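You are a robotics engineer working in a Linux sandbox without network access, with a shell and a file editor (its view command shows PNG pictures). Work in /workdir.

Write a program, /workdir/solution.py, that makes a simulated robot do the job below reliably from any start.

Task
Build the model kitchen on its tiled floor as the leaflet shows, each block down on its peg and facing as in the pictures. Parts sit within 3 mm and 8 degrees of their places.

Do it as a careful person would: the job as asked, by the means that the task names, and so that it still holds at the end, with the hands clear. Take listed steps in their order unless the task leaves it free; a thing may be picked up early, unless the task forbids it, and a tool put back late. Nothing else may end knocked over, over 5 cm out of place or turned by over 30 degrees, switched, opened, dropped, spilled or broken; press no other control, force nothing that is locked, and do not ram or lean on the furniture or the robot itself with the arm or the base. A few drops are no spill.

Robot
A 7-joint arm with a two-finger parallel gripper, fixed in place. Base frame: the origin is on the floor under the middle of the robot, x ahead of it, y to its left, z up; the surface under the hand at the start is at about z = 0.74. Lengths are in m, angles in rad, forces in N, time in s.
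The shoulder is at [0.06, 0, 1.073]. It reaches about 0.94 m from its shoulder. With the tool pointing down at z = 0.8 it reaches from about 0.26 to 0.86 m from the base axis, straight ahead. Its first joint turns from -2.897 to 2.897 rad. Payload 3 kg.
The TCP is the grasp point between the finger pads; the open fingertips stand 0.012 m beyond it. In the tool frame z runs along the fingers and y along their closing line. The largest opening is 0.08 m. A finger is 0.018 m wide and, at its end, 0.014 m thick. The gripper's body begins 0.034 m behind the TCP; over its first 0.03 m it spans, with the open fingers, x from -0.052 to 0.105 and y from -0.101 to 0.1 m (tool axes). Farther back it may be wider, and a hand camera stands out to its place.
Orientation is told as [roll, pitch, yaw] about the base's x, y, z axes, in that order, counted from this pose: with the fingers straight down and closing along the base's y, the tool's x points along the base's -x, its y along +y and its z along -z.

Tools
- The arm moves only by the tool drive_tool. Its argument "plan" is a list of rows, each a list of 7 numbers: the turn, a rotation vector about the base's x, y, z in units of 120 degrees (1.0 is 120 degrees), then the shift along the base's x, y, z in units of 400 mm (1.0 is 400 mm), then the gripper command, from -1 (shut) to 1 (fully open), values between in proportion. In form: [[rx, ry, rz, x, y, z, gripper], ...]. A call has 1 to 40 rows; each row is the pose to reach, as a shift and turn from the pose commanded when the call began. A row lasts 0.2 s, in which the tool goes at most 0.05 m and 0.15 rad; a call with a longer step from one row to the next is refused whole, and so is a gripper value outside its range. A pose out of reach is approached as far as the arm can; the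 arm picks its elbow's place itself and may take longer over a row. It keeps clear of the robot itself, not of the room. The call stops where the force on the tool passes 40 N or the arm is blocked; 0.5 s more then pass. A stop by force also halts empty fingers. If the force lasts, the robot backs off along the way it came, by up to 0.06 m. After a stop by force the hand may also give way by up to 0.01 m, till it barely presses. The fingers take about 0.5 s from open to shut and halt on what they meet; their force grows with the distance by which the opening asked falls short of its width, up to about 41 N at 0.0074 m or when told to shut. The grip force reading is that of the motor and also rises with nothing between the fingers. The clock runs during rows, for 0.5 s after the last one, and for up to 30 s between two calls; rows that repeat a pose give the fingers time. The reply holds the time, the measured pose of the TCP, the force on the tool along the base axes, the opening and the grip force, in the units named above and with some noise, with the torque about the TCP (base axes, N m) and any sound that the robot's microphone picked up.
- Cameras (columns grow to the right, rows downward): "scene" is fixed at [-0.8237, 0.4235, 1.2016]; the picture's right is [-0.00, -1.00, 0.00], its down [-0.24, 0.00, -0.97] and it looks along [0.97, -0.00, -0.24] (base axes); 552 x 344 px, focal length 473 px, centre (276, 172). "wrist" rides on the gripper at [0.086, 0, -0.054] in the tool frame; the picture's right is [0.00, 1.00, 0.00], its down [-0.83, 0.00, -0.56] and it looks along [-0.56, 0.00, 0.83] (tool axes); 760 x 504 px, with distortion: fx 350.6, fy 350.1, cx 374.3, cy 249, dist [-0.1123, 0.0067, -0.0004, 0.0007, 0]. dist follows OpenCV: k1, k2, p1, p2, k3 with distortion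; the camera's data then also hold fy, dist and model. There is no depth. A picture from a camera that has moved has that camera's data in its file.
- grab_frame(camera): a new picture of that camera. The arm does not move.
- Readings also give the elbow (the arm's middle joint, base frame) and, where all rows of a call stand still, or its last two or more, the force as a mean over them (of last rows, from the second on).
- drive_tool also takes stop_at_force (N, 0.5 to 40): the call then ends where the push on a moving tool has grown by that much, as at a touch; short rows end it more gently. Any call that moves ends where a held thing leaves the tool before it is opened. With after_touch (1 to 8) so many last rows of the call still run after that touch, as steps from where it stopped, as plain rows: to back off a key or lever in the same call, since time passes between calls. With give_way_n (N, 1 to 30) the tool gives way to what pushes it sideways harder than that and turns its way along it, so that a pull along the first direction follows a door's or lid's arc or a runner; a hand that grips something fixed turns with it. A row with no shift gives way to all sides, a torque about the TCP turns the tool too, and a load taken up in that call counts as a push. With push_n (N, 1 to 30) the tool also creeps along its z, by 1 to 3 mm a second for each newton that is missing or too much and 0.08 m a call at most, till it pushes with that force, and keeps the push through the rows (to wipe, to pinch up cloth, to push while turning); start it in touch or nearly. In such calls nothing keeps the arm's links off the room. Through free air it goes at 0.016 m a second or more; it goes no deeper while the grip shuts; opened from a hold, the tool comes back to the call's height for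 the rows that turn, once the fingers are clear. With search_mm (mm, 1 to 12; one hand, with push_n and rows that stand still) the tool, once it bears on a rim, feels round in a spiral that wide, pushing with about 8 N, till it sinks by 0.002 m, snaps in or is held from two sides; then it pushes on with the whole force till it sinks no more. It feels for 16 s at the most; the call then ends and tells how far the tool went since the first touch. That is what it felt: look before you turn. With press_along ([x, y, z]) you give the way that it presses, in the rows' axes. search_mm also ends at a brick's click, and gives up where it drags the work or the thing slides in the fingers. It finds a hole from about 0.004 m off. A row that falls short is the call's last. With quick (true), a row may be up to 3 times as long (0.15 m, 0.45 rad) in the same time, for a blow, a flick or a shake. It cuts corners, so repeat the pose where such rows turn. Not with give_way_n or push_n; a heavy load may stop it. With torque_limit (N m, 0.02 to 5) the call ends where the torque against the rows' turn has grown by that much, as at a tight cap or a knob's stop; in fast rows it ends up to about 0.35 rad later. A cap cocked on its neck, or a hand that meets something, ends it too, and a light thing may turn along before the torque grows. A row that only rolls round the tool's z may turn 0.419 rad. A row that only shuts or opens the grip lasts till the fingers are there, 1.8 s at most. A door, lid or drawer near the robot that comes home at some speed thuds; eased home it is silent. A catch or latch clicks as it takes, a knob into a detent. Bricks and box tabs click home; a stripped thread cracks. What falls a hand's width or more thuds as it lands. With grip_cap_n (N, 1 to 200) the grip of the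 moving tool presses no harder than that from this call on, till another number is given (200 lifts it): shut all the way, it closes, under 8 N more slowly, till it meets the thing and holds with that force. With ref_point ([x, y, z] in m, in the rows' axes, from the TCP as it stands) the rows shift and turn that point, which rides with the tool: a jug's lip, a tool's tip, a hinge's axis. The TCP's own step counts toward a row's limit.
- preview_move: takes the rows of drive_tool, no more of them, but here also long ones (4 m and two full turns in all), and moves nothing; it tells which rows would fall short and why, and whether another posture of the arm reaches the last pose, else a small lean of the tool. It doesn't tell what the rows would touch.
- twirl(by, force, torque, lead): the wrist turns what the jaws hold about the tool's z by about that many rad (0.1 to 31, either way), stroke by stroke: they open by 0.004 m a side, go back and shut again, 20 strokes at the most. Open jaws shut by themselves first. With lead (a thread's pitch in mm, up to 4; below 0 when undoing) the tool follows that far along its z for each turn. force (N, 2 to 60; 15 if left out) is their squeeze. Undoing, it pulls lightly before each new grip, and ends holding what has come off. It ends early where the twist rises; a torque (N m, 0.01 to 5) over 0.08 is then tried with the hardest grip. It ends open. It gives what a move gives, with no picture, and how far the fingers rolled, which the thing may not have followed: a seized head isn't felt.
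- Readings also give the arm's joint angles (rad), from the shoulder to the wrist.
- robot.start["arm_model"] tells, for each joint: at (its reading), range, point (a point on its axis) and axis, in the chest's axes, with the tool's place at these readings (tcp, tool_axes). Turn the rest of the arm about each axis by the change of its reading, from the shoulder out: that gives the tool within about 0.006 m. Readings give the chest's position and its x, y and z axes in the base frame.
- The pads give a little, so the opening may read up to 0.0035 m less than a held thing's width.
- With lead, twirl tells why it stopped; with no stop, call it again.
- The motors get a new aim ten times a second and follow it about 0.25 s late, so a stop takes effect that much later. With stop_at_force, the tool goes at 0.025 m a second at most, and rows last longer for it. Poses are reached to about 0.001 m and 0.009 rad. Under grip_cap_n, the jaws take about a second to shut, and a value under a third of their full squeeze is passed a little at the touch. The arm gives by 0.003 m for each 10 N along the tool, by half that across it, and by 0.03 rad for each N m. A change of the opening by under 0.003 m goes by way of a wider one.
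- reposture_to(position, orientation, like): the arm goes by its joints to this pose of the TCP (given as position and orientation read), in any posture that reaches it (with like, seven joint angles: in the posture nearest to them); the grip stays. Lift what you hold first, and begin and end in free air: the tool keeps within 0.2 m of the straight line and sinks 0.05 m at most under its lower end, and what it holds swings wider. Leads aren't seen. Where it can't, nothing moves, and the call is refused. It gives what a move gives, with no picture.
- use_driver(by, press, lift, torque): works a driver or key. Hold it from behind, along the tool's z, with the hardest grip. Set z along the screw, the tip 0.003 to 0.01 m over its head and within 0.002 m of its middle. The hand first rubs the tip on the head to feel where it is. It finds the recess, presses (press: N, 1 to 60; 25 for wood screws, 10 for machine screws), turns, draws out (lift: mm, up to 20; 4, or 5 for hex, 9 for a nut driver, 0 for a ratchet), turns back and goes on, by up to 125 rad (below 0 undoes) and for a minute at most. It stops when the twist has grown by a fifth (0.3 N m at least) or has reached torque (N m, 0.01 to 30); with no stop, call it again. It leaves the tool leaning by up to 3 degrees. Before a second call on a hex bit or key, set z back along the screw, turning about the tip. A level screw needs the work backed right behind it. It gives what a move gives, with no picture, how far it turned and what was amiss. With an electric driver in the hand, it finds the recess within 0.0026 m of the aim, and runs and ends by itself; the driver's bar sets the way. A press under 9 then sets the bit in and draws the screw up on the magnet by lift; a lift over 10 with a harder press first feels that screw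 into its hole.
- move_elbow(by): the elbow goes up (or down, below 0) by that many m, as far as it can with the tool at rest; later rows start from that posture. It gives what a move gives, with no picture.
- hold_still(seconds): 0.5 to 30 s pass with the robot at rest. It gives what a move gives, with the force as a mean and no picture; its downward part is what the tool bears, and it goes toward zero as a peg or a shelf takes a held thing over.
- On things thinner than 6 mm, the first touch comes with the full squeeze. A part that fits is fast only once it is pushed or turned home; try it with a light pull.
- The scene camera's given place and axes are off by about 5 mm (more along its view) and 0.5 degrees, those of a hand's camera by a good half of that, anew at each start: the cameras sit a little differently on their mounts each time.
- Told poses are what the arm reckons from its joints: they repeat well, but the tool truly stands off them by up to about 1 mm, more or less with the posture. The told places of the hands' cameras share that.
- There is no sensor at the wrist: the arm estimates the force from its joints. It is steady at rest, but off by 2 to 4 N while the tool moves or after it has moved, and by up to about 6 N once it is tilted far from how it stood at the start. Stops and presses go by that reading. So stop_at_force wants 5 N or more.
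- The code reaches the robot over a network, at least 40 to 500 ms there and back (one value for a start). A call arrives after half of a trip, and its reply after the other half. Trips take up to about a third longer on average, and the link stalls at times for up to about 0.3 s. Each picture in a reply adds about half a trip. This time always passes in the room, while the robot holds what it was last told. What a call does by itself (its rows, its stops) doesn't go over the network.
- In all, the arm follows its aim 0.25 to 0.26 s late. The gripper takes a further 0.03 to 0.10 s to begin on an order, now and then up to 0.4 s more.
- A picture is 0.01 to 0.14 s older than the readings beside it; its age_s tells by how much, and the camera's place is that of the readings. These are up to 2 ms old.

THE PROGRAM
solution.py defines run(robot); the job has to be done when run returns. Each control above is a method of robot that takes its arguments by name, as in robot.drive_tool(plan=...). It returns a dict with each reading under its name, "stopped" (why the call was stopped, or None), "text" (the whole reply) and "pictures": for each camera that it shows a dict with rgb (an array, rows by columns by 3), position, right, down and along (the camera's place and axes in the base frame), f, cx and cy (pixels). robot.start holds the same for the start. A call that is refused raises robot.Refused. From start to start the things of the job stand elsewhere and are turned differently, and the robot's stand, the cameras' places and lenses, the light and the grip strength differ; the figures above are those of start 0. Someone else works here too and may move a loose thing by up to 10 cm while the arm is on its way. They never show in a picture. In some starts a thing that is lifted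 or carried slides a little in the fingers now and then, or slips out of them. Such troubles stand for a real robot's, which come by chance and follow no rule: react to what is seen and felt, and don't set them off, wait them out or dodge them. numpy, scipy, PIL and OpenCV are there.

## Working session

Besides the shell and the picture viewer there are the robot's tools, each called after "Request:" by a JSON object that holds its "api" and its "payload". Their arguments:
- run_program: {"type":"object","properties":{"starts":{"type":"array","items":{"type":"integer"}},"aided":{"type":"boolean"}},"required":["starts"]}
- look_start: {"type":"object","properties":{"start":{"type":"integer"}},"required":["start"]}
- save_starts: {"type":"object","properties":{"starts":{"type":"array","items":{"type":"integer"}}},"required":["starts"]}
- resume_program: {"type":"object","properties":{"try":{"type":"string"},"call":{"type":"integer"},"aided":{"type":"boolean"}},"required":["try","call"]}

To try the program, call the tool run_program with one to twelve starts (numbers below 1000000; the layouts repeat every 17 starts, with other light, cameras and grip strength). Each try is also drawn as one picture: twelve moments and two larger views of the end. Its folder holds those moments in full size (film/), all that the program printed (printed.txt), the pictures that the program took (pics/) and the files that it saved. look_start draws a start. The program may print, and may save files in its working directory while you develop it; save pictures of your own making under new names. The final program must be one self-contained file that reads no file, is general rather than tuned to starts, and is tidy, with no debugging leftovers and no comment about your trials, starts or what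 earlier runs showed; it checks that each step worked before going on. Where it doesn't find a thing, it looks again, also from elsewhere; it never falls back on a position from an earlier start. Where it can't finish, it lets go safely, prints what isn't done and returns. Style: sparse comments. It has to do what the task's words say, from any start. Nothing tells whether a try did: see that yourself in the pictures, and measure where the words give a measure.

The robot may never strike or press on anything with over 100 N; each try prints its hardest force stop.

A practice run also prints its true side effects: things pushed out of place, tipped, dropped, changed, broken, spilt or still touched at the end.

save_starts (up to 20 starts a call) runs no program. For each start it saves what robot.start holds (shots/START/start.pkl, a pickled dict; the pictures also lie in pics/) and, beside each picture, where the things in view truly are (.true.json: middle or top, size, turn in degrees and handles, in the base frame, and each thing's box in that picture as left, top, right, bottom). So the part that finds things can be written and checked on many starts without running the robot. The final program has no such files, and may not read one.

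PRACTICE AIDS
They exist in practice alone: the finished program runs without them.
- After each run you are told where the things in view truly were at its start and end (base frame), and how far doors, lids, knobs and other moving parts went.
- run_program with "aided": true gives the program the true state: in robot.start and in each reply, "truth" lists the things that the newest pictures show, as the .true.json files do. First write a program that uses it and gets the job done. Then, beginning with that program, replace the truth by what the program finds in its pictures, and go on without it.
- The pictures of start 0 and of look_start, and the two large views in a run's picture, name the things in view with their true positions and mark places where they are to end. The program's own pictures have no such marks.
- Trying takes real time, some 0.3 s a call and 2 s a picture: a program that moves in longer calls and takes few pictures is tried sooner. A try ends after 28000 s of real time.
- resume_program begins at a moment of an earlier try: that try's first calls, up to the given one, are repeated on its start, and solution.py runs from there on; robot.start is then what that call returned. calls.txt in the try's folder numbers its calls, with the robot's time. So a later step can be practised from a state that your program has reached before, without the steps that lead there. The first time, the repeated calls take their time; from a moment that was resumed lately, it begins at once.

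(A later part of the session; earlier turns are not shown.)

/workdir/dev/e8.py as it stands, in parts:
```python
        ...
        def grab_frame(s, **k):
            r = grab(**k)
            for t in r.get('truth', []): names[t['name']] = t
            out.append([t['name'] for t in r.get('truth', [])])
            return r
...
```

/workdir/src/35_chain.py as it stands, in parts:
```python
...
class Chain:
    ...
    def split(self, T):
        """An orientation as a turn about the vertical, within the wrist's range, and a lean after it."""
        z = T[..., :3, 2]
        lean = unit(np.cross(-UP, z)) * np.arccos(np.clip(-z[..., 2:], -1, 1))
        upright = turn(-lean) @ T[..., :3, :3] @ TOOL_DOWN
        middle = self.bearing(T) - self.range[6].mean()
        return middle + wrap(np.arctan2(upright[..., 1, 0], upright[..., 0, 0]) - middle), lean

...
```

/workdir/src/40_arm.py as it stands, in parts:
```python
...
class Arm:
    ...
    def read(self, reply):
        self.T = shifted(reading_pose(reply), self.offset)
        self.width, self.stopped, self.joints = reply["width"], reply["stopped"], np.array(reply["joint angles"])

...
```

```bash
cd /workdir; cat src/25_bench.py src/28_kinds.py
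```

```text
# ---------------------------------------------------------------- the bench

FLOOR_OUTLINE = Outline(FLOOR, 0.005, TILE_LINES)


def find_floor(view, level):
    """The pose of the tiled floor, from the pattern of its orange pegs, and how clearly its faintest pegs show."""
    cell = 0.003
    axis = np.arange(-0.45, 0.45, cell)
    frame = pose(p=view.on_level(view.centre, level + 0.005)[0])
    colours, seen = view.flattened(frame, axis, axis)
    warmth = tint(colours) @ np.float32([1, -1, 0])
    spots = np.clip(cv2.GaussianBlur(warmth, (0, 0), 1.3) - ndimage.maximum_filter(
        cv2.GaussianBlur(warmth, (0, 0), 1.0), footprint=np.abs(np.hypot(*np.mgrid[-7:8, -7:8]) - 6.3) < 0.5), 0, 0.25)
    spots = np.pad(cv2.dilate(spots * seen, np.ones((3, 3))) + cv2.GaussianBlur(spots * seen, (0, 0), 1.2), 50)
    pegs, n, best = np.column_stack([FLOOR_PEGS, np.zeros(9)]) * MM, len(axis), (-1, None, None)
    for yaw in np.radians(np.arange(0, 360, 2)):
        values = np.array([spots[i:i + n, j:j + n] for i, j, _ in np.rint(pegs @ turn_z(yaw).T / cell).astype(int) + 50])
        i, j = np.unravel_index(values.sum(0).argmax(), (n, n))
        if values[:, i, j].sum() > best[0]:
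            best = values[:, i, j].sum(), np.sort(values[:, i, j])[1], frame @ pose(turn_z(yaw), (axis[i], axis[j], -0.005))
    return best[2], best[1]


def calibrate(views, floor):
    """Finds the camera's error on its mount together with the floor's pose; the views are corrected."""
    mount, total = inverse(views[0].told) @ views[0].T, np.zeros(12)
    play = np.r_[0.02, 0.02, 0.01, 1e-4, 1e-4, 0.1, np.full(3, 0.005), np.full(3, 0.008)]
    for reach in (10, 7, 5, 3, 2, 2):
        rows = []
        for view in views:
            index = FLOOR_OUTLINE.visible(view, floor)[0]
            J, offset, strength = edge_rows(FLOOR_OUTLINE, floor, view, index, reach, floor[:3, 3])
            about_eye = J[:, 3:] + np.cross(floor[:3, 3] - view.eye, J[:, :3])
            rows.append((np.hstack([J, -J[:, :3] @ view.T[:3, :3], -about_eye @ view.T[:3, :3]]), offset, strength))
        step = robust_step(*(np.concatenate(column) for column in zip(*rows)), 0.4 * reach, (3 / play) ** 2, -total)
        floor, mount, total = twisted(floor, step[:6], floor[:3, 3]), mount @ pose(turn(step[9:]), step[6:9]), total + step
        for view in views:
            view.T = view.told @ mount
    return floor, mount


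def floor_grey(views, floor):
    points = apply(floor, grid(np.arange(-0.13, 0.13, 0.01), np.arange(-0.08, 0.08, 0.01), [0.0]).reshape(-1, 3))
    pixels = [(view, view.project(points)) for view in views]
    return np.median(np.concatenate([tint(view.colours(uv))[view.shows(uv)] for view, uv in pixels]), axis=0)


def share(views, points, classes):
    """For each point, the share of the pictures showing it in which it falls on these classes of pixel."""
    cover = np.array([view.lookup(view.cover, view.project(points)) for view in views])
    return np.isin(cover, classes).sum(0) / np.maximum((cover != HIDDEN).sum(0), 1)


def bounding_box(points, low, high):
    """The smallest upright box round some points of the plane; its x runs along its longer side."""
    centre, size, angle = cv2.minAreaRect(np.float32(points))
    T = pose(turn_z(math.radians(angle + 90 * (size[1] > size[0]))), (*centre, (low + high) / 2))
    return Boxes(T, (max(size) / 2, min(size) / 2, (high - low) / 2))


class Bench:
    """The things that stay in place. Its frame lies on the mat, with x along the bench and y away from the robot."""

    def __init__(self, views, floor, shoulder):
        axis = np.arange(-0.7, 0.7, 0.004)
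        cells = grid(axis, axis, [MAT_LEVEL])[:, :, 0]
        green = ndimage.binary_opening(share(views, apply(floor, cells), [MAT]) > 0.3, iterations=2)
        labels = ndimage.label(green | (np.abs(cells[..., :2]) < FLOOR.halves[0, :2] + 0.03).all(2))[0]
        T = floor @ bounding_box(cells[green & (labels == labels[len(axis) // 2, len(axis) // 2])][:, :2], MAT_LEVEL, MAT_LEVEL).poses[0]
        T = T @ pose(turn_z(math.pi * (T[:3, 1] @ (T[:3, 3] - shoulder) < 0)))
        self.frame = fit(Outline(WORK_MAT, 0.01), T, views, reaches=(16, 10, 6, 4, 3), play=np.array([0.02, 0.02, 1e-5, 1e-5, 1e-5, 0.03]))
        self.mat = WORK_MAT.moved(self.frame)
        self.floor, self.leaflet, self.trays = floor, Boxes(), Boxes()
        self.table = Boxes.spanning(block(2000, 1200, -60, -10, y=380)).moved(self.frame)

    def fixtures(self):
        return FLOOR.moved(self.floor) + self.mat + self.table + self.leaflet + self.trays

    def backdrop(self):
        """The fixtures that are neither wood nor mat."""
        return self.leaflet + self.trays + FLOOR[:1].grown(-0.002).moved(self.floor)

    def occluders(self):
        return self.backdrop() + (self.mat + self.table).grown(-0.001)

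    def level(self, points, margin=0.0):
        """The height of the ground under each point, with the mat and the floor wider by a margin."""
        height = np.full(len(points), self.floor[2, 3] + TABLE_LEVEL)
        for box, level in ((self.mat, MAT_LEVEL), (FLOOR[:1].moved(self.floor), 0.0)):
            height[box.grown(UP + margin).contain(points)] = self.floor[2, 3] + level
        return height

    def find_leaflet(self, views):
        """The leaflet leans back behind the mat; the space behind it counts as solid."""
        places = grid(np.arange(-0.3, 0.3, 0.006), np.arange(0.1, 0.32, 0.005), [-0.003]).reshape(-1, 3)
        poses = self.frame @ pose(turn([-math.pi / 6, 0, 0]), places) @ LEAFLET.poses[0]
        score = functools.partial(rough_score, LEAFLET.halves[0], views)
        poses, scores = climb(score, LEAFLET.halves[0], poses[np.argsort(-score(poses))[:8]], (0.004, 0.015))
        self.leaflet = Boxes(poses[scores.argmax()] @ pose(p=(0, 0.06, 0)), LEAFLET.halves + (0, 0.06, 0))

    def find_surroundings(self, views):
        """The table's front and ends, and the trays: wide things that hide the wood behind the mat."""
        xs, ys = np.arange(-1.0, 1.0, 0.005), np.arange(-0.35, 0.5, 0.005)
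        cells = grid(xs, ys, [TABLE_LEVEL - MAT_LEVEL])[:, :, 0]
        bare = ndimage.binary_opening(share(views, apply(self.frame, cells), [WOOD, MAT]) > 0.5, iterations=3)
        front = ys[np.argmax(bare[np.abs(xs) < 0.4].mean(0) > 0.5)]
        left, right = xs[bare[:, (ys > 0) & (ys < 0.2)].mean(1) > 0.5][[0, -1]]
        self.table = Boxes.spanning(np.array([left, right, front, 0.6, -0.06, -0.01]) / MM).moved(self.frame)
        taken = share(views, apply(self.frame, cells + TRAY_HEIGHT * UP), [THING]) > 0.8
        taken &= ~ndimage.binary_erosion(bare) & (cells[..., 0] > left + 0.01) & (cells[..., 0] < right - 0.01) & (cells[..., 1] > 0.1)
        beside = np.abs(self.leaflet.local(apply(self.frame, cells.reshape(-1, 3)))[0, :, 0]) > LEAFLET.halves[0, 0] + 0.1
        labels, n = ndimage.label(ndimage.binary_opening(ndimage.binary_fill_holes(taken) & beside.reshape(taken.shape), np.ones((17, 17))))
        self.trays = join(bounding_box(cells[labels == k + 1][:, :2], -0.01, TRAY_HEIGHT - 0.01) for k in range(n)).grown(0.003).moved(self.frame)


# ---------------------------------------------------------------- the blocks and their places (sizes in mm)

QUARTER_TURNS = np.rint(Rotation.create_group("O").as_matrix())
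CREAM, WHITE, BLACK = (-0.02, -0.02, 0.36), (-0.035, 0.03, 0.5), (-0.04, 0.07, -0.85)


class Pattern:
    """Marks on one face of a block: printed ones that change its brightness, or pegs, which change its hue."""

    def __init__(self, half, lean, marks, raised, trust):
        R = turn([lean, 0, 0])
        self.half, self.raised, self.trust = np.abs(R.T) @ half, raised, trust
        self.frame, self.marks = pose(R, R[:, 2] * self.half[2]), np.array(marks) * (MM, MM, MM, MM, 1)

    def measure(self, T, view, others):
        """How strongly the marks show if the block lies thus (1: as printed), the spread of that figure, and how squarely they are seen."""
        frame = T @ self.frame
        eye = apply(inverse(frame), view.eye) - (self.marks[:, :2].mean(), self.marks[:, 2:4].mean(), 0)
        sight = unit(eye)
        if sight[2] < 0.22:
            return None
        pixel = np.linalg.norm(eye) / view.focal[0] / np.sqrt(1 - sight[:2] ** 2)
        inner = self.half[:2] - 0.6 * MM - 1.3 * pixel
        axes = [np.linspace(-r, r, max(3, int(2 * r / max(step, 0.5 * MM)))) for r, step in zip(inner, pixel)]
        points = apply(frame, grid(*axes, [0.0]).reshape(-1, 3))
        uv = view.project(points)
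        seen = view.shows(uv) & ~others.hide(view.eye, points)
        if inner.min() < 2 * MM or seen.mean() < 0.3:
            return None
        shift = -self.raised * 0.7 * PEG_HEIGHT * MM * sight[:2] / sight[2]
        spans = [[special.ndtr((axis - mark[2 * k] - shift[k]) / blur) - special.ndtr((axis - mark[2 * k + 1] - shift[k]) / blur)
                  for k, (axis, blur) in enumerate(zip(axes, np.hypot(pixel, 0.4 * MM)))] for mark in self.marks]
        model = sum(mark[4] * np.outer(*span) for mark, span in zip(self.marks, spans)).ravel()
        colours = view.colours(uv)
        actual = tint(colours) @ (1, -1, 0) if self.raised else np.log(colours @ (0.6, 0.3, 0.1) + 6)
        actual = actual * (-1 if self.raised and np.median(tint(colours)[:, 1]) < -0.6 else 1)
        shading = np.polynomial.legendre.legvander2d(*(grid(*axes) / inner).reshape(-1, 2).T, (2, 2 if self.raised else 4))[seen]
        both = np.column_stack([model, actual])[seen]
        model, actual = (both - shading @ np.linalg.lstsq(shading, both, rcond=1e-4)[0]).T
        power = model @ model + 1e-9
        strength = model @ actual / power
        return strength, 2.7 * np.std(actual - np.clip(strength, 0, 1.5) * model) / math.sqrt(power), sight[2]

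    def evidence(self, T, view, others):
        """The log odds that the marks are there. Seen at a slant, they fade in the gloss."""
        strength, spread, facing = self.measure(T, view, others) or (0.0, 100.0, 1.0)
        usual = min(2 * facing - 0.3, 1.0)
        there, absent = (1.6 * spread) ** 2 + 0.3 ** 2, (1.6 * spread) ** 2 + 0.08 ** 2
        strength = np.clip(strength, 0.0, 1.3 + spread)
        odds = 0.5 * ((strength - 0.06) ** 2 / absent - (strength - usual) ** 2 / there + math.log(absent / there))
        return self.trust * math.asinh(odds / self.trust)


class Kind:
    """A kind of block. Its frame lies in the middle of its body, with the front towards -y.

    The sizes are given from its foot. Marks are rectangles (from, to, from, to, change of log brightness)."""

    def __init__(self, name, size, colour, extras=(), front=(), top=(), holes=((0, 0, 15, 15),), likenesses=1, tubes=(), handles=Boxes()):
        self.name, self.colour = name, np.float32(colour)
        self.half = np.array(size) * MM / 2
        self.boxes = Boxes.spanning([block(*size[:2], 0, size[2]), *extras]).moved(pose(p=-self.half * UP))
        self.body, self.extras = self.boxes[:1], self.boxes[1:]
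        panels = [[(x, y, size[2] / 2) for x, y in ((a, c), (b, c), (b, d), (a, d))] for a, b, c, d, dark in top if dark < -1]
        lines = [(panel[k - 1], panel[k], UP, False) for panel in panels for k in range(4)]
        face = [[(x, -size[1] / 2, z - size[2] / 2) for x, z in ((a, c), (b, c), (b, d), (a, d))] for a, b, c, d, _ in front]
        marks = [(*corners[:2], (0, -1, 0), True) for corners in face if corners[2][2] - corners[1][2] < 0.55]
        marks += [(corners[k - 1], corners[k], (0, -1, 0), False) for corners in face for k in range(4) if np.ptp(corners, axis=0)[::2].min() > 15]
        self.plain, self.outline = Outline(self.body, 0.003), Outline(self.boxes, 0.002, lines)
        self.marked = Outline(self.boxes, 0.002, lines + marks)
        if tubes:
            tubes = [(np.subtract(a, self.half * UP / MM), np.subtract(b, self.half * UP / MM), r) for a, b, r in tubes]
            circle = turn_z(np.linspace(0, 2 * math.pi, 17))[:, 0]
            rims = [(b + r * u, b + r * v, UP, False) for _, b, r in tubes if r > 5 for u, v in zip(circle, circle[1:])]
            self.outline = self.marked = Outline(self.body, 0.0015, rims, tubes, self.extras.grown(-0.6 * MM))
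        self.pegs = self.extras[[span[5] - span[4] == PEG_HEIGHT for span in extras] or slice(0)]
        self.handles = handles.moved(pose(p=-self.half * UP))
        self.likenesses = pose(turn_z(np.arange(likenesses) * 2 * math.pi / likenesses))
        front = [(a, b, c - size[2] / 2, d - size[2] / 2, dark) for a, b, c, d, dark in front]
        foot = [(x - w / 2, x + w / 2, -y - d / 2, -y + d / 2, -0.5) for x, y, w, d in holes]
        pegs = [(*span[:4], 0.3) for span in extras if span[5] - span[4] == PEG_HEIGHT]
        self.patterns = [Pattern(self.half, *face) for face in ((math.pi / 2, front, False, 6), (0, top, False, 6),
                                                                (0, pegs, True, 6), (math.pi, foot, False, 1.5)) if face[1]]

    def probes(self):
        """Points inside the block and just outside of it, with weights that add up to 1 and to -1."""
        cells = grid(*[np.arange(-0.0385, 0.04, 0.0035)] * 3).reshape(-1, 3)
        extras = apply(self.extras.poses, grid(*[(-0.6, 0, 0.6)] * 3).reshape(-1, 3) * self.extras.halves[:, None]).reshape(-1, 3)
        groups = [cells[self.body.contain(cells) & ~self.body.grown(-0.004).contain(cells)], extras[::2],
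                  cells[self.boxes.grown(0.0062).contain(cells) & ~self.boxes.grown(0.0027).contain(cells)][::3]]
        return np.vstack(groups), np.concatenate([np.full(len(g), w / len(g)) for g, w in zip(groups, (0.6, 0.4, -1))])

    def turns(self, within):
        """The quarter turns that leave the body's shape as it is, to within so much."""
        return QUARTER_TURNS[np.abs(np.abs(QUARTER_TURNS) @ self.half - self.half).max(1) <= within / 2 + 1e-9]


def line(half, level, width=1.0, dark=-0.9):
    return -half, half, level - width / 2, level + width / 2, dark


def door(level, dark):
    return [line(16, level - 3, 1, dark), line(20, level, 0.5, dark), line(16, level + 3, 1, dark), line(20, 5.4, 0.4, -0.5)]


WIDE = Kind("wide drawer", (72, 40, 52), CREAM, [peg(52)], [line(28, 48.7, 0.7), line(35, 25.7, 0.4), line(28, 22.3, 0.7)])
LOW = Kind("low drawer", (40, 40, 33), CREAM, [peg(33)], [line(15, 29.5, dark=-0.6), line(19, 5, 0.4, -0.5)])
HOB = Kind("hob", (72, 40, 10), WHITE, [peg(10, 0, 13, 30, 6)], top=[(-28.7, 28.7, -18.5, 3.9, -1.2)])
SPLASHBACK = Kind("splashback", (72, 14, 34), (-0.1, -0.77, 0.1), [peg(34, 0, 0, 30, 6)], holes=[(0, 0, 31, 7)], likenesses=2)
HOOD = Kind("hood", (58, 22, 36), (-0.05, 0.05, 0.3), [block(20, 16, 36, 50, y=3)],
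            [line(22, 7.5), line(22, 28)] + [(x - w, x + w, 7.5, 28, -0.9) for x, w in ((-21.5, 0.5), (0, 1), (21.5, 0.5))], holes=[(0, 4, 31, 7)])
OVEN = Kind("oven", (40, 40, 70), (0.0, 0.02, 0.05), [peg(70)],
            [line(18.6, 67.1, 3.7), line(16.2, 47.2, 25.4), line(18.6, 28.3, 3.8), line(16.2, 11.8, 18.5)])
COFFEE = Kind("coffee machine", (40, 40, 70), BLACK, [peg(70)],
              [line(14.8, 52.4, 21.9, 0.8), line(3, 57.7, 11.5, -0.8), line(20, 18.6, 37.2, 0.6), line(18.6, 33.6, 3.8, -0.6), line(16.2, 14.3, 23.4, -0.6)])
CUPBOARD = Kind("cupboard", (40, 40, 44), CREAM, front=[line(15, 3.5, dark=-0.4)])
LARDER = Kind("larder", (40, 40, 147), CREAM, front=door(67.5, -0.8))
FRIDGE = Kind("fridge", (40, 40, 147), (-0.2, 0.15, 0.1), front=door(58.3, -0.55))
ISLAND = Kind("island unit", (50, 46, 51), (0.0, -0.01, -0.45), [peg(51)], [line(24, z, 0.6, -0.35) for z in (4.5, 20, 35.5)])
ISLAND_TOP = Kind("island top", (158, 54, 11), WHITE, [peg(11, -50, 4.5), peg(11, 47, -15, 7, 7)],
                  top=[(32.5, 62, -3.5, 18.5, -0.4)], holes=[(x, 0, 15, 15) for x in (-51, 0, 51)])
SCALE = Kind("scale", (23.8, 25.7, 9.7), (-0.04, 0.05, -1.0), [block(15, 15, 9.7, 15.8)], likenesses=2, tubes=[((0, 0, 9.7), (0, 0, 15.8), 9.25)],
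             handles=join(Boxes.spanning(block(18.5, 8, 9.7, 15.8)).moved(pose(turn_z(k * math.pi / 8))) for k in range(8)))
SPOUT = [(0, 0, 11.8), (0, 0, 27), (0, 3, 29.3), (0, 12, 30), (0, 14.3, 28), (0, 14.3, 23.5)]
TAP = Kind("tap", (14, 14, 11.8), (-0.02, 0.02, -0.1), [block(3.8, 3.8, 11.8, 30), block(3.8, 15, 28, 31.8, y=7.5), block(3.4, 3.4, 23.5, 30, y=14.3)],
           holes=[(0, 0, 8, 8)], tubes=[(a, b, 2.0) for a, b in zip(SPOUT, SPOUT[1:])], handles=Boxes.spanning(block(4, 13, 17, 32, y=3.5)))
SMALL = (SCALE, TAP)


class Slot:
    """A place in the kitchen, in the floor's frame, and the slot whose peg it sits on."""

    def __init__(self, kind, x, y, on=None):
        self.kind, self.on = kind, on
        foot = np.zeros(3) if on is None else on.T[:3, 3] + on.kind.half * UP
        self.T = pose(p=foot + (x * MM, y * MM, kind.half[2]))


def leaflet_steps():
    lows = [Slot(LOW, x, ROW) for x in (-36.5, 77.5)]
    wide = Slot(WIDE, MIDDLE, ROW)
    hob = Slot(HOB, 0, 0, wide)
    splashback = Slot(SPLASHBACK, 0, 13, hob)
    machines = [Slot(OVEN, 0, 0, lows[0]), Slot(COFFEE, 0, 0, lows[1])]
    units = [Slot(ISLAND, ISLAND_MIDDLE + x, ISLAND_ROW) for x in (-51, 0, 51)]
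    top = Slot(ISLAND_TOP, 0, 0, units[1])
    return [wide, *lows, hob, splashback, Slot(HOOD, 0, -4, splashback), *machines, *(Slot(CUPBOARD, 0, 0, slot) for slot in machines),
            Slot(FRIDGE, -77.5, ROW), Slot(LARDER, -118.5, ROW), Slot(LARDER, 118.5, ROW), *units, top,
            Slot(TAP, 47, -15, top), Slot(SCALE, -50, 4.5, top)]
```

```bash
cd /workdir; cat /tmp/o1 /tmp/o2; grep -n -i -E "sound|thud|click" runs/024_start*/log.txt | head; grep -i -E "thud|sound" runs/024_start*/calls.txt | head -5; head -c 1500 runs/024_start55/calls.txt; sed -n 1,110p runs/024_start55/log.txt | cut -c1-190 | tail -62
```

```text
17 92s ! isl>(258,90):6.3/0/0 spl:3.4/15/15 isl>(189,-69):0.7/15/15 isl>(-180,-79):9.3/16/30 islP:7.7/0/0 isl:4.6/0/0 sca>(228,100):5.5/19/30
18 95s ! isl>(-589,-69):6.8/0/0 hob>(-509,20)P:9.7/15/15 lar>(220,100):1.5/30/30 isl>(60,-49):6.7/0/0 islP:6.0/0/0 isl>(300,-19):1.8/4/15 isl:4.4/0/0 tap:3.6/15/15 sca>(230,50):6.1/30/30
1 2.9 s drive_tool
2 3.0 s grab_frame
3 9.4 s drive_tool
4 9.5 s grab_frame
5 15.7 s drive_tool
6 17.7 s drive_tool
7 17.8 s grab_frame
8 23.2 s drive_tool
9 23.3 s grab_frame
10 25.9 s drive_tool
11 26.0 s grab_frame
12 29.9 s drive_tool
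13 30.0 s grab_frame
14 33.6 s drive_tool
15 33.7 s grab_frame
16 38.7 s drive_tool
17 38.8 s grab_frame
18 45.4 s drive_tool
19 45.5 s grab_frame
20 48.7 s drive_tool
21 48.8 s grab_frame
22 51.8 s drive_tool
23 51.9 s grab_frame
24 56.1 s drive_tool
25 56.2 s grab_frame
26 59.6 s drive_tool
27 59.7 s grab_frame
28 64.5 s drive_tool
29 64.6 s grab_frame
30 71.2 s drive_tool
31 71.3 s grab_frame
32 74.7 s drive_tool
33 74.8 s grab_frame
34 78.0 s drive_tool
35 78.2 s grab_frame
36 82.3 s drive_tool
37 82.5 s grab_frame
38 85.9 s drive_tool
39 86.0 s grab_frame
40 120.2 s drive_tool
41 120.4 s grab_frame
42 128.6 s drive_tool
43 128.7 s grab_frame
44 129.8 s drive_tool
45 133.1 s drive_tool
46 134.1 s drive_tool
47 135.6 s drive_tool
48 137.0 s drive_tool
49 137.2 s grab_frame
50 139.1 s move_elbow
51 145.4 s drive_tool
52 145.5 s grab_frame
53 147.1 s drive_tool
54 147.9 s drive_tool
55 148.9 s drive_tool
56 149.9 s drive_tool
57 150.9 s drive_tool
58 153.5 s drive_tool
59 154.5 s drive_tool
60 156.3 s drive_tool
61 156.4 s grab_frame
62 192.3 s drive_tool
63 192.4 s grab_frame
64 204.8 s drive_tool
65 205.0 s grab_frame
66 206.1 s drive_tool
67 209.3 s drive_tool
68 210.3 s drive_tool
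69 211.8 s drive_tool
70 213.3 s drive_tool
71 213.4 s g# <island top (0.2,157.9,-9.2 y-0.0 t0.4) riv0>
# <fridge (552.1,18.9,-4.5 y-81.4 t90.0) riv0>
# <coffee machine (-389.0,-45.6,20.2 y161.0 t0.5) riv0>
# <larder (351.0,286.7,-4.6 y-153.1 t89.9) riv0>
# <splashback (-473.1,116.1,-18.4 y-83.2 t89.8) riv2>
# <wide drawer (-330.8,78.7,11.1 y-22.0 t0.3) riv0>
# <island unit (387.4,-73.0,11.1 y-143.5 t0.3) riv0>
# <cupboard (-256.7,173.2,7.2 y-61.9 t0.3) riv2>
# <island unit (375.5,90.3,10.8 y152.2 t0.5) riv0>
# <cupboard (-352.6,236.5,-2.4 y-96.1 t0.7) riv4>
# <island unit (316.8,230.1,0.8 y-76.3 t0.5) riv0>
# <low drawer (-439.9,28.5,1.4 y160.6 t0.4) riv3>
# <hob (-143.2,192.9,-9.2 y18.2 t0.9) riv0>
# <low drawer (-258.0,0.6,1.7 y66.3 t0.7) riv0>
# <oven (-443.7,222.2,14.5 y-0.4 t18.0) riv0>
# <hood (-217.1,-54.9,3.1 y9.8 t0.1) riv0>
# <larder (208.4,261.8,45.6 y-99.9 t38.3) riv0>
# <scale (267.0,213.5,-14.5 y-149.0 t18.0) riv6>
# <tap (223.3,106.3,-8.2 y-176.0 t1.9) riv23>
# inspect <island top (0.2,157.9,-9.2 y-0.0 t0.4) riv0>
  40 t=120 cpu=89 n=18  [0.5085, 0.4797, 0.8252] w 0.08 F [0.7, -1.2, 0.6] q 0.6 0.6 0.3 1.9 -0.3 0.5 0.2  
  41 pic 20
#     refit (0.4,157.9,-9.3 y0.2 t0.0) 0.7344
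#     refit (0.5,157.8,-9.3 y0.1 t0.0) 0.8362
#     orient island top [ -0.  196.6 196.7 202.6]
# take <island top (0.5,157.7,-9.2 y0.2 t0.3) riv0> grasp(w54 c0.42 at[ 0.  0. 10.] z[ 0.  0. -1.] x[1. 0. 0.])
  42 t=129 cpu=93 n=20  [0.5141, 0.4848, 0.8264] w 0.076 F [0.6, 0.2, -0.8] q 0.3 0.8 0.6 1.7 -0.5 0.8 -1.2  
  43 pic 21
#     refit (-0.4,158.0,-9.5 y-0.0 t0.0) 0.9496
#     refit (0.5,157.9,-9.3 y0.1 t0.0) 0.8308
  44 t=130 cpu=93 n=1  [0.5141, 0.4848, 0.8208] w 0.076 F [0.1, -0.4, 2.3] q 0.3 0.8 0.6 1.7 -0.6 0.8 -1.2  
  45 t=133 cpu=93 n=13 {'stop_at_force': 8} [0.5138, 0.4849, 0.77] w 0.076 F [-0.8, -0.4, 2.1] q 0.4 0.9 0.5 1.7 -0.6 0.7 -1.2  
  46 t=134 cpu=93 n=2 {'stop_at_force': 8} [0.514, 0.4846, 0.7663] w 0.076 F [-0.4, -1.0, 2.8] q 0.4 0.9 0.5 1.7 -0.6 0.7 -1.2  
  47 t=136 cpu=93 n=1  [0.514, 0.4846, 0.7663] w 0.0536 F [-0.5, -0.9, 3.1] q 0.4 0.9 0.5 1.7 -0.6 0.7 -1.2  
  48 t=137 cpu=93 n=4  [0.5135, 0.485, 0.7912] w 0.0536 F [0.6, 0.6, -0.6] q 0.3 0.8 0.5 1.7 -0.6 0.8 -1.2  
  49 pic 22
# check_hold  =>  share 0.83 d [-1.1 -0.1  0.4] rot [ 0.1 -0.1  0. ]
# put (240.8,-39.7,-9.5 y-150.0 t0.0) None
  50 t=139 cpu=94 n=0 {'by': 0.3} [0.5139, 0.4844, 0.7913] w 0.0536 F [-0.4, -1.6, 0.8] q 0.6 0.8 0.3 1.7 -0.3 0.7 -1.4  
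  51 t=145 cpu=94 n=28  [0.5431, 0.1761, 0.7845] w 0.0536 F [0.0, -1.1, 0.8] q 0.6 0.5 -0.2 2.3 0.3 0.4 0.4  
  52 pic 23
# check_hold  =>  share 0.88 d [-1.2 -0.1  0.4] rot [ 0.2 -0.1  0. ]
  53 t=147 cpu=94 n=4 {'stop_at_force': 8} [0.5432, 0.1764, 0.7748] w 0.0536 F [0.4, -1.1, 2.3] q 0.6 0.5 -0.2 2.3 0.3 0.4 0.4  
  54 t=148 cpu=94 n=1 {'stop_at_force': 8} [0.5439, 0.1751, 0.7757] w 0.0536 F [-0.4, -0.1, -0.4] q 0.6 0.5 -0.2 2.3 0.3 0.4 0.4  
  55 t=149 cpu=94 n=2  [0.5431, 0.1754, 0.775] w 0.0536 F [0.1, 0.4, 0.1] q 0.6 0.5 -0.2 2.3 0.3 0.4 0.4  
  56 t=150 cpu=94 n=2  [0.5439, 0.1763, 0.7747] w 0.0536 F [0.1, -0.9, 1.3] q 0.6 0.5 -0.2 2.3 0.3 0.4 0.4  
  57 t=151 cpu=94 n=2  [0.5434, 0.1753, 0.776] w 0.0536 F [-0.5, 0.1, -0.3] q 0.6 0.5 -0.2 2.3 0.3 0.4 0.4  
  58 t=154 cpu=94 n=17 {'stop_at_force': 7} [0.5439, 0.1759, 0.7667] w 0.0536 F [-0.3, -1.1, 2.2] q 0.6 0.5 -0.2 2.3 0.3 0.4 0.4 stopped in row 9: the force on the tool changed by as much as
# lower (240.8,-39.7,-9.5 y-150.0 t0.0) => 0.0004 (240.8,-39.3,-9.1 y-150.3 t0.3)
  59 t=154 cpu=94 n=1  [0.5439, 0.1759, 0.7667] w 0.0655 F [-0.3, -1.3, 1.0] q 0.6 0.5 -0.2 2.3 0.3 0.4 0.4  
  60 t=156 cpu=94 n=6  [0.5431, 0.1755, 0.8268] w 0.0655 F [0.7, -0.6, 0.3] q 0.7 0.4 -0.3 2.3 0.2 0.5 0.5  
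  61 pic 24
#     refit (241.0,-39.4,-9.3 y-150.1 t0.0) 0.9473
#     refit (241.0,-39.4,-9.3 y-150.1 t0.0) 0.9473
# inspect <wide drawer (-330.8,78.7,11.1 y-22.0 t0.3) riv0>
  62 t=192 cpu=151 n=25  [0.2164, 0.6627, 0.8449] w 0.0796 F [0.1, -1.3, 1.2] q 1.5 0.7 -0.1 1.7 -0.1 0.7 1.4  
  63 pic 25
#     refit (-330.7,79.0,11.0 y-22.1 t0.1) 0.7422
#     refit (-330.8,78.7,11.2 y-22.0 t0.1) 0.7394
#     orient wide drawer [ -0.   50.8 150.3 158.5]
# take <wide drawer (-330.6,78.9,11.2 y-21.9 t0.5) riv0> grasp(w40 c1.00 at[0. 0. 3.] z[ 0.  0. -1.] x[1. 0. 0.])
  64 t=205 cpu=157 n=24  [0.223, 0.6619, 0.8405] w 0.0616 F [-0.4, -1.1, 1.6] q 1.1 0.7 0.3 1.7 -0.3 0.8 -0.5  
```

```bash
cd /workdir; cat > solution.py <<'EOF'
def run(robot):
    r = robot.drive_tool(plan=[[0,0,0,0,0,0.1*k,-1] for k in (1,2,3,4)])
    print({k: v for k, v in r.items() if k != 'pictures'})
    r = robot.drive_tool(plan=[[0,0,0,0,0,0,1]]*3)
    print({k: v for k, v in r.items() if k != 'pictures'})
    r = robot.grab_frame(camera='wrist')
    print({k: v for k, v in r.items() if k != 'pictures'})
    r = robot.hold_still(seconds=1)
    print({k: v for k, v in r.items() if k != 'pictures'})
EOF
```

```text
(no output)
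```

Request:
{"api": "resume_program", "payload": {"try": "024_start55", "call": 49}}

```text
start 55: the program ran to its end; ended at 142 s after 4 calls; force stops 0; side effects: none; picture: runs/025_start55/film.png
truly, at the start (base frame, m): model floor middle [0.402, 0.373, 0.76], turned -45.0 degrees; wide drawer block middle [0.223, 0.663, 0.779], turned -67.0 degrees; hob worktop block middle [0.436, 0.612, 0.758], turned -27.0 degrees; splashback block middle [0.146, 0.792, 0.747], turned 52.0 degrees; cooker hood block middle [0.209, 0.488, 0.775], turned -35.0 degrees; low drawer block middle [0.219, 0.556, 0.769], turned 22.0 degrees; double oven block middle [0.245, 0.844, 0.783], turned -44.0 degrees; top cupboard block middle [0.342, 0.677, 0.772], turned -106.0 degrees; tall larder block middle [0.852, 0.329, 0.76], turned 57.0 degrees; low drawer block middle [0.11, 0.704, 0.769], turned 115.0 degrees; coffee machine block middle [0.094, 0.616, 0.788], turned 116.0 degrees; top cupboard block middle [0.319, 0.79, 0.762], turned -140.0 degrees; tall larder block middle [0.734, 0.411, 0.81], turned -145.0 degrees; tall fridge block middle [0.806, -0.003, 0.76], turned 140.0 degrees; island unit block middle [0.788, 0.313, 0.768], turned -122.0 degrees; island unit block middle [0.624, 0.049, 0.778], turned 172.0 degrees
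truly, at the end (base frame, m): model floor middle [0.402, 0.373, 0.76], turned -45.0 degrees; wide drawer block middle [0.223, 0.663, 0.779], turned -67.0 degrees; hob worktop block middle [0.436, 0.612, 0.758], turned -27.0 degrees; splashback block middle [0.146, 0.792, 0.747], turned 52.0 degrees; cooker hood block middle [0.209, 0.488, 0.775], turned -35.0 degrees; low drawer block middle [0.219, 0.556, 0.769], turned 22.0 degrees; double oven block middle [0.245, 0.844, 0.783], turned -44.0 degrees; top cupboard block middle [0.342, 0.677, 0.772], turned -106.0 degrees; tall larder block middle [0.852, 0.329, 0.76], turned 57.0 degrees; low drawer block middle [0.11, 0.704, 0.769], turned 115.0 degrees; coffee machine block middle [0.094, 0.616, 0.788], turned 116.0 degrees; top cupboard block middle [0.319, 0.79, 0.762], turned -140.0 degrees; tall larder block middle [0.734, 0.411, 0.81], turned -145.0 degrees; tall fridge block middle [0.806, -0.003, 0.76], turned 140.0 degrees; island unit block middle [0.788, 0.313, 0.768], turned -122.0 degrees; island unit block middle [0.624, 0.049, 0.778], turned 172.0 degrees
, [0.0, 1.0, -0.0001], [0.0002, 0.0001, 1.0]]", 't': 138.6, 'position': [0.5138, 0.4846, 0.9503], 'orientation': [0.008, 0.002, 2.358], 'contact_force': [0.7, -1.4, -0.2], 'ft_torque': [0.16, 0.14, -0.11], 'width': 0.0536, 'grip_force': 22.8, 'joint angles': [0.253, 0.579, 0.667, 1.707, -0.414, 1.009, -1.29], 'elbow': [0.267, 0.1061, 1.3019], "joints allow a turn about the tool's z of": [3.665, -2.618], 'chest position': [0.0002, 0.0002, 1.0729], 'chest axes': [[1.0, 0.0, -0.0002], [0.0, 1.0, -0.0001], [0.0002, 0.0001, 1.0]]}
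{'stopped': None, 'text': "t: 140.1\nposition: [0.5133, 0.4847, 0.9511]\norientation: [0.007, 0.002, 2.358]\ncontact_force: [0.7, -0.6, 1.3]\nmean force: [0.45, -1.29, 1.12]\nft_torque: [0.11, 0.12, -0.21]\nwidth: 0.0796\ngrip_force: 0.1\njoint angles: [0.253, 0.578, 0.667, 1.709, -0.414, 1.007, -1.29]\nelbow: [0.267, 0.1061, 1.3019]\njoints allow a turn about the tool's z of: [3.665, -2.618]\nchest position: [0.0001, 0.0001, 1.0729]\nchest axes: [[1.0, 0.0, 0.0], [0.0, 1.0, 0.0], [0.0, 0.0, 1.0]]\nheard: thud", 't': 140.1, 'position': [0.5133, 0.4847, 0.9511], 'orientation': [0.007, 0.002, 2.358], 'contact_force': [0.7, -0.6, 1.3], 'mean force': [0.45, -1.29, 1.12], 'ft_torque': [0.11, 0.12, -0.21], 'width': 0.0796, 'grip_force': 0.1, 'joint angles': [0.253, 0.578, 0.667, 1.709, -0.414, 1.007, -1.29], 'elbow': [0.267, 0.1061, 1.3019], "joints allow a turn about the tool's z of": [3.665, -2.618], 'chest position': [0.0001, 0.0001, 1.0729], 'chest axes': [[1.0, 0.0, 0.0], [0.0, 1.0, 0.0], [0.0, 0.0, 1.0]], 'heard': 'thud'}
{'stopped': None, 'text': 'taken', 'taken': ''}
{'stopped': None, 'text': 't: 141.8\nposition: [0.5133, 0.4847, 0.9511]\norientation: [0.007, 0.002, 2.358]\ncontact_force: [0.6, -1.1, 2.0]\nmean force: [0.41, -0.74, 1.6]\nft_torque: [0.15, 0.1, -0.21]\nwidth: 0.0796\ngrip_force: 0.2\njoint angles: [0.253, 0.578, 0.667, 1.709, -0.414, 1.007, -1.29]\nelbow: [0.267, 0.1061, 1.3019]\nchest position: [0.0001, 0.0001, 1.0729]\nchest axes: [[1.0, 0.0, 0.0], [0.0, 1.0, 0.0], [0.0, 0.0, 1.0]]', 't': 141.8, 'position': [0.5133, 0.4847, 0.9511], 'orientation': [0.007, 0.002, 2.358], 'contact_force': [0.6, -1.1, 2.0], 'mean force': [0.41, -0.74, 1.6], 'ft_torque': [0.15, 0.1, -0.21], 'width': 0.0796, 'grip_force': 0.2, 'joint angles': [0.253, 0.578, 0.667, 1.709, -0.414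, 1.007, -1.29], 'elbow': [0.267, 0.1061, 1.3019], 'chest position': [0.0001, 0.0001, 1.0729], 'chest axes': [[1.0, 0.0, 0.0], [0.0, 1.0, 0.0], [0.0, 0.0, 1.0]]}
```

```bash
cd /workdir; grep -c "^# take" runs/0{15,24}_start*/log.txt | awk -F: '{s+=$2} END {print s, "takes"}'; for f in runs/0*/log.txt; do grep -B4 "slipped out" $f | grep -E "^  [0-9]+ t=|slipped|^# (put|take)" | tail -40 | cut -c1-150 | sed "s|^|$(basename $(dirname $f)) |" ; done | grep -E "slipped|left|leaves|held" | head -60
```

```text
525 takes
014_start1   393 t=793 cpu=139 n=26  [0.6546, 0.2565, 0.9162] w 0.0 F [-2.1, 0.3, 2.5] q 0.0 0.5 0.5 1.8 -0.3 0.9 -1.3 stopped in row 24: the held thing left the
014_start1 # !! travel the larder slipped out of the fingers
014_start1   455 t=908 cpu=156 n=14  [0.6085, 0.169, 0.8225] w 0.0 F [0.7, -1.0, -1.2] q 0.1 0.5 0.2 2.1 -0.2 0.5 -0.3 stopped in row 9: the held thing left the 
014_start1 # !! travel the island unit slipped out of the fingers
014_start3   91 t=239 cpu=94 n=21  [0.3826, 0.3176, 0.8182] w 0.0 F [-0.3, 0.4, -0.8] q 0.9 0.3 -0.1 2.5 0.1 0.3 1.2 stopped in row 18: the held thing left the t
014_start3 # !! travel the low drawer slipped out of the fingers
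014_start4   331 t=764 cpu=196 n=30  [0.3034, 0.4851, 0.9335] w 0.0 F [0.5, -0.6, 1.0] q 0.1 0.3 1.0 2.2 -0.4 0.8 -2.4 stopped in row 18: the held thing left the
014_start4 # !! travel the coffee machine slipped out of the fingers
015_start40   215 t=461 cpu=129 n=21  [0.3022, 0.3752, 0.9768] w 0.0 F [0.0, -0.7, 1.8] q 0.9 -0.1 -0.0 2.5 0.3 0.9 -2.1 stopped in row 11: the held thing left th
015_start40 # !! travel the oven slipped out of the fingers
015_start40   510 t=1028 cpu=173 n=25  [0.5948, 0.2134, 0.8843] w 0.0 F [-0.9, 1.3, 0.1] q 0.5 0.3 -0.1 2.1 0.1 0.7 -0.3 stopped in row 10: the held thing left th
015_start40 # !! travel the island unit slipped out of the fingers
015_start40   533 t=1075 cpu=176 n=23  [0.5792, 0.2332, 0.8875] w 0.0 F [-0.8, 3.1, 0.3] q 0.5 0.3 -0.1 2.1 0.1 0.7 -0.2 stopped in row 9: the held thing left the
015_start40 # !! travel the island unit slipped out of the fingers
015_start40   610 t=1228 cpu=185 n=23  [0.5445, 0.3223, 0.861] w 0.0 F [-1.1, 2.0, 1.3] q 0.1 0.5 0.5 2.1 -0.4 0.7 -2.5 stopped in row 17: the held thing left the
015_start40 # !! travel the tap slipped out of the fingers
015_start42   502 t=1182 cpu=174 n=26  [0.6156, 0.1485, 0.8651] w 0.0 F [-1.1, 1.7, 1.1] q -0.1 0.4 0.3 2.1 -0.2 0.6 -0.9 stopped in row 24: the held thing left t
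015_start42 # !! travel the tap slipped out of the fingers
015_start44   339 t=759 cpu=150 n=28  [0.6109, 0.3319, 1.0316] w 0.0 F [-2.0, 0.6, -0.4] q 0.5 0.3 0.1 1.8 0.1 1.0 -0.6 stopped in row 28: the held thing left the
015_start44 # !! travel the fridge slipped out of the fingers
024_start54 # !! check_hold the low drawer slipped out of the fingers
024_start54   496 t=1127 cpu=223 n=26  [0.6378, 0.266, 0.9873] w 0.0 F [0.5, 0.2, 0.8] q -0.0 0.4 0.5 1.8 -0.2 1.0 -0.5 stopped in row 8: the held thing left the 
024_start54 # !! travel the larder slipped out of the fingers
024_start54   545 t=1248 cpu=243 n=22  [0.655, 0.2774, 0.8934] w 0.0 F [-0.4, 1.7, 2.7] q 0.3 0.5 0.2 1.8 -0.4 0.8 -1.6 stopped in row 9: the held thing left the 
024_start54 # !! travel the larder slipped out of the fingers
024_start58   271 t=664 cpu=189 n=14  [0.2566, 0.6425, 0.8187] w 0.0 F [-0.1, 5.3, 2.0] q 1.6 0.8 -0.4 1.7 0.4 0.8 1.3 stopped in row 10: the held thing left the 
024_start58 # !! travel the oven slipped out of the fingers
024_start58   570 t=1312 cpu=254 n=10  [0.4239, 0.2811, 0.8568] w 0.0 F [1.4, 3.1, -0.3] q 0.5 0.2 0.1 2.5 -0.1 0.4 -0.1 stopped in row 9: the held thing left the
024_start58 # !! travel the island unit slipped out of the fingers
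024_start67   333 t=737 cpu=192 n=28  [0.487, 0.3743, 0.9184] w 0.0 F [0.9, -1.1, -1.8] q 1.6 0.4 -0.9 2.1 0.4 0.8 1.2 stopped in row 27: the held thing left the 
024_start67 # !! travel the cupboard slipped out of the fingers
```

```bash
cd /workdir; grep -h "!!" runs/024_start*/log.txt | sed 's/^# !! //' | sort | uniq -c | sort -rn; cat /tmp/o1 /tmp/o2
```

```text
      6 travel the arm did not get where it was sent
      2 travel the larder slipped out of the fingers
      2 take the island top lies otherwise than it seemed
      1 watch the cupboard is no longer where it was
      1 verify the tap does not sit right
      1 travel the oven slipped out of the fingers
      1 travel the island unit slipped out of the fingers
      1 travel the cupboard slipped out of the fingers
      1 track the wide drawer is not where it was
      1 track the low drawer is not where it was
      1 track the island unit is not where it was
      1 take the oven slid too far in the fingers
      1 take the island unit could not be reached
      1 put the tap did not go down
      1 put the island unit did not go down
      1 check_hold the low drawer slipped out of the fingers
17 92s ! isl>(258,90):6.3/0/0 spl:3.4/15/15 isl>(189,-69):0.7/15/15 isl>(-180,-79):9.3/16/30 islP:7.7/0/0 isl:4.6/0/0 sca>(228,100):5.5/19/30
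19 60s wid>(2,0):2.7/30/41 low>(-277,-39):1.8/13/30 fri>(542,-79):5.4/15/15 fri:4.2/30/60 isl>(62,-49):6.5/0/0 islP:6.1/0/0 isl>(-247,110)P:15.1/15/15 isl:4.0/0/0 sca>(232,80):4.3/15/15
21 68s ! isl>(240,-39):5.6/0/0 hob:3.1/0/0 ove>(-259,50):3.5/27/45 spl>(540,-89):10.8/0/0 spl>(90,-49):4.8/30/60 fri>(510,60):2.7/15/67 lar>(190,40):2.0/7/45 lar>(540,-39)SKEW:8.8/30/30 isl>(70,-49):6.8/0/0 islP:6.3/0/0 isl:4.0/0/0 tap>(220,100):4.0/15/15 sca>(230,120):4.2/10/15
23 45s low>(367,-80)SKEW:4.8/15/15 isl>(67,-52):7.1/15/15 islP:6.2/0/0 isl>(-302,-34):1.9/2/15 isl:4.5/0/0
25 61s ! isl>(-259,80)P:14.8/0/0 spl>(-599,-70):9.4/0/0 spl:5.4/45/45 ove>(-389,-19):5.0/15/15 isl>(60,-39):6.6/0/0 islP:6.1/0/0 isl:4.7/0/0 sca>(260,-79):6.2/15/15
27 51s ! isl>(-329,-20):5.9/0/0 cof:3.1/30/30 lar>(99,170):1.7/13/45 isl>(70,-49):6.9/0/0 islP:6.3/0/0 isl>(260,50):2.2/12/30 isl:4.0/0/0 tap>(259,60)H:8.4/30/30
18 95s ! isl>(-589,-69):6.8/0/0 hob>(-509,20)P:9.7/15/15 lar>(220,100):1.5/30/30 isl>(60,-49):6.7/0/0 islP:6.0/0/0 isl>(300,-19):1.8/4/15 isl:4.4/0/0 tap:3.6/15/15 sca>(230,50):6.1/30/30
20 82s ! isl>(251,-39):7.0/0/0 hoo>(-388,-79):7.5/0/0 hoo>(-398,-79):3.6/30/60 ove>(-118,160):1.7/0/0 cof>(-388,160):3.2/45/45 isl>(251,100):1.3/15/15 isl>(-188,-49):9.3/0/0 islP:8.1/0/0 isl>(401,-69):1.9/0/0 isl:4.1/0/0 tap>(381,20):9.5/0/0 tap>(381,20):5.1/30/42 sca:5.0/17/0
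22 53s ! isl>(-571,-89):7.4/0/0 ! sca>(178,-79):5.0/0/0 low>(-191,-29):1.7/0/0 cof>(-351,130):1.5/15/15 isl>(28,-9):7.1/0/0 islP:5.6/0/0 isl>(288,70):1.9/1/15 isl:4.4/0/0 tap:4.9/15/15
24 53s ! isl>(240,20)P:15.2/0/0 ! tap>(160,-79)H:4.6/0/0 low>(-119,150):1.5/0/0 low>(100,-29):3.4/15/15 ove>(-349,70):7.2/0/0 ove>(-349,70):2.8/30/60 isl>(300,130):0.8/0/0 isl>(70,-49):8.0/30/30 islP:6.3/0/0 isl:4.0/0/0 sca:5.5/15/15
26 75s ! isl>(-561,60):7.5/0/0 ove>(-91,160):1.2/0/0 low>(-271,120):1.2/0/0 low>(-191,-59):1.4/15/15 spl>(498,-80):10.7/15/15 spl:5.3/45/45 isl>(368,69):1.9/17/30 lar>(518,-80):8.6/15/15 lar>(258,60):2.3/30/60 isl>(68,-49):6.7/0/0 islP:6.3/0/0 isl:4.4/0/0 sca>(228,40):4.0/15/15
```

```bash
cd /workdir; for r in 014_start1 014_start3 014_start4 015_start40 015_start42 015_start44 024_start54 024_start58 024_start67; do python3 - $r <<'EOF'
import sys,re
L=open(f'runs/{sys.argv[1]}/log.txt').read().split('\n')
for i,l in enumerate(L):
    if 'slipped out' in l:
        name=re.search(r'the (.*) slipped',l).group(1)
        put=[x for x in L[:i] if x.startswith('# put') or x.startswith('# take')][-1]
        rest=L[i:]; j=[k for k,x in enumerate(rest) if x.startswith('# take') or 'Stopped' in x]
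        rest=rest[:j[0]] if j else rest
        print(sys.argv[1],name,put[:60],'|',[x[10:60].strip() for x in rest if x.startswith('# update')],[x[2:] for x in rest if x.startswith('# <'+name)][-2:])
EOF
done
```

```text
014_start1 larder # put (118.5,62.0,73.5 y-0.0 t0.0) slot | ['[-0.08371182 -0.22679701] [0.39628818 0.25320299]'] ['<larder (173.9,61.2,58.9 y-23.9 t0.2) riv0>']
014_start1 island unit # put (61.7,-49.5,25.5 y-0.0 t0.0) None | ['[-0.05242551 -0.24      ] [0.42757449 0.15898955]'] ['<island unit (462.4,5.4,7.9 y3.4 t19.2) riv1>', '<island unit (298.3,-34.6,10.5 y-6.7 t0.6) riv0>']
014_start3 low drawer # put (-36.5,62.0,16.5 y0.0 t0.0) slot | ['[-0.31496792 -0.23322699] [0.16503208 0.24677301]'] ['<low drawer (-343.9,233.8,-8.3 y110.4 t0.2) riv3>', '<low drawer (-113.7,20.2,16.3 y44.7 t0.6) riv3>']
014_start4 coffee machine # put (77.5,62.0,68.0 y0.0 t0.0) slot | ['[-0.3892724 -0.24     ] [0.0907276  0.20793473] =>', "-0.7200 -0.2400 0.7800 0.4200 => None missing ['la"] ['<coffee machine (-224.0,21.1,20.2 y86.3 t0.1) riv0>', '<coffee machine (-224.0,21.1,20.2 y86.3 t0.1) riv0>']
015_start40 oven # put (-36.5,62.0,68.0 y-0.0 t0.0) slot | ['[-0.36678079 -0.24      ] [0.11321921 0.13014837]'] ['<oven (133.9,-3.4,20.1 y-50.7 t89.7) riv1>']
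015_start40 island unit # put (20.5,-50.0,25.5 y-0.0 t0.0) slot | ['[-0.0417556 -0.24     ] [0.4382444  0.22410634] =>'] ['<island unit (-272.3,-37.0,10.8 y110.0 t0.1) riv0>']
015_start40 island unit # put (20.5,-50.0,25.5 y-0.0 t0.0) slot | ['[-0.06654166 -0.24      ] [0.41345834 0.22752771]'] ['<island unit (-264.6,-44.2,10.8 y97.4 t0.2) riv0>']
015_start40 tap # put (16.5,-65.0,67.9 y-0.0 t0.0) slot | ['[-0.15471168 -0.2152189 ] [0.32528832 0.2647811 ]'] ['<tap (-184.1,-106.2,-8.4 y-60.4 t1.8) riv23>']
015_start42 tap # put (16.5,-65.0,67.9 y0.0 t0.0) slot | ['[ 0.01925391 -0.2371978 ] [0.49925391 0.2428022 ]'] ['<tap (305.0,62.4,-8.8 y-175.5 t0.5) riv23>']
015_start44 fridge # put (-77.5,62.0,73.5 y0.0 t0.0) slot | ['[-0.1736515  -0.13932347] [0.3063485  0.34067653]'] ['<fridge (195.7,128.8,5.0 y26.8 t89.9) riv5>']
024_start54 low drawer # put (77.5,62.0,16.5 y0.0 t0.0) slot | ['[-0.14926457 -0.21689914] [0.33073543 0.26310086]'] ['<low drawer (139.8,132.9,5.2 y59.5 t89.6) riv1>']
024_start54 larder # put (-118.5,62.0,73.5 y0.0 t0.0) slot | ['[-0.0956771  -0.08926221] [0.3843229  0.39073779]', '-0.7200 -0.2400 0.7800 0.4200 => None missing []'] ['<larder (296.4,229.9,-4.5 y-83.2 t90.0) riv0>', '<larder (483.0,182.3,2.1 y-6.7 t95.1) riv3>']
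024_start54 larder # put (-111.0,170.4,60.6 y-90.0 t8.4) None | ['[-0.07851456 -0.0692312 ] [0.40148544 0.4107688 ]'] ['<larder (483.0,182.3,2.1 y-6.7 t95.1) riv3>', '<larder (260.0,237.7,-4.9 y-85.9 t90.0) riv0>']
024_start58 oven # put (-400.7,30.0,5.0 y-150.0 t90.0) None | ['[-0.61430579 -0.18326906] [-0.13430579  0.29673094'] ['<oven (-327.8,212.2,1.0 y-90.1 t89.8) riv3>']
024_start58 island unit # put (-30.5,-50.0,25.5 y-0.0 t0.0) slot | ['[-0.2580903 -0.24     ] [0.2219097  0.14989673] =>'] ['<island unit (432.8,-64.6,10.4 y-14.6 t0.2) riv1>', '<island unit (53.2,-50.5,28.4 y-24.2 t7.5) riv0>']
024_start67 cupboard # put (-36.5,62.0,125.0 y0.0 t0.0) slot | ['[-0.27859812 -0.2191385 ] [0.20140188 0.2608615 ]'] ['<cupboard (-473.9,124.5,2.6 y-39.6 t12.1) riv5>', '<cupboard (-229.2,95.3,5.2 y164.7 t90.3) riv0>']
```

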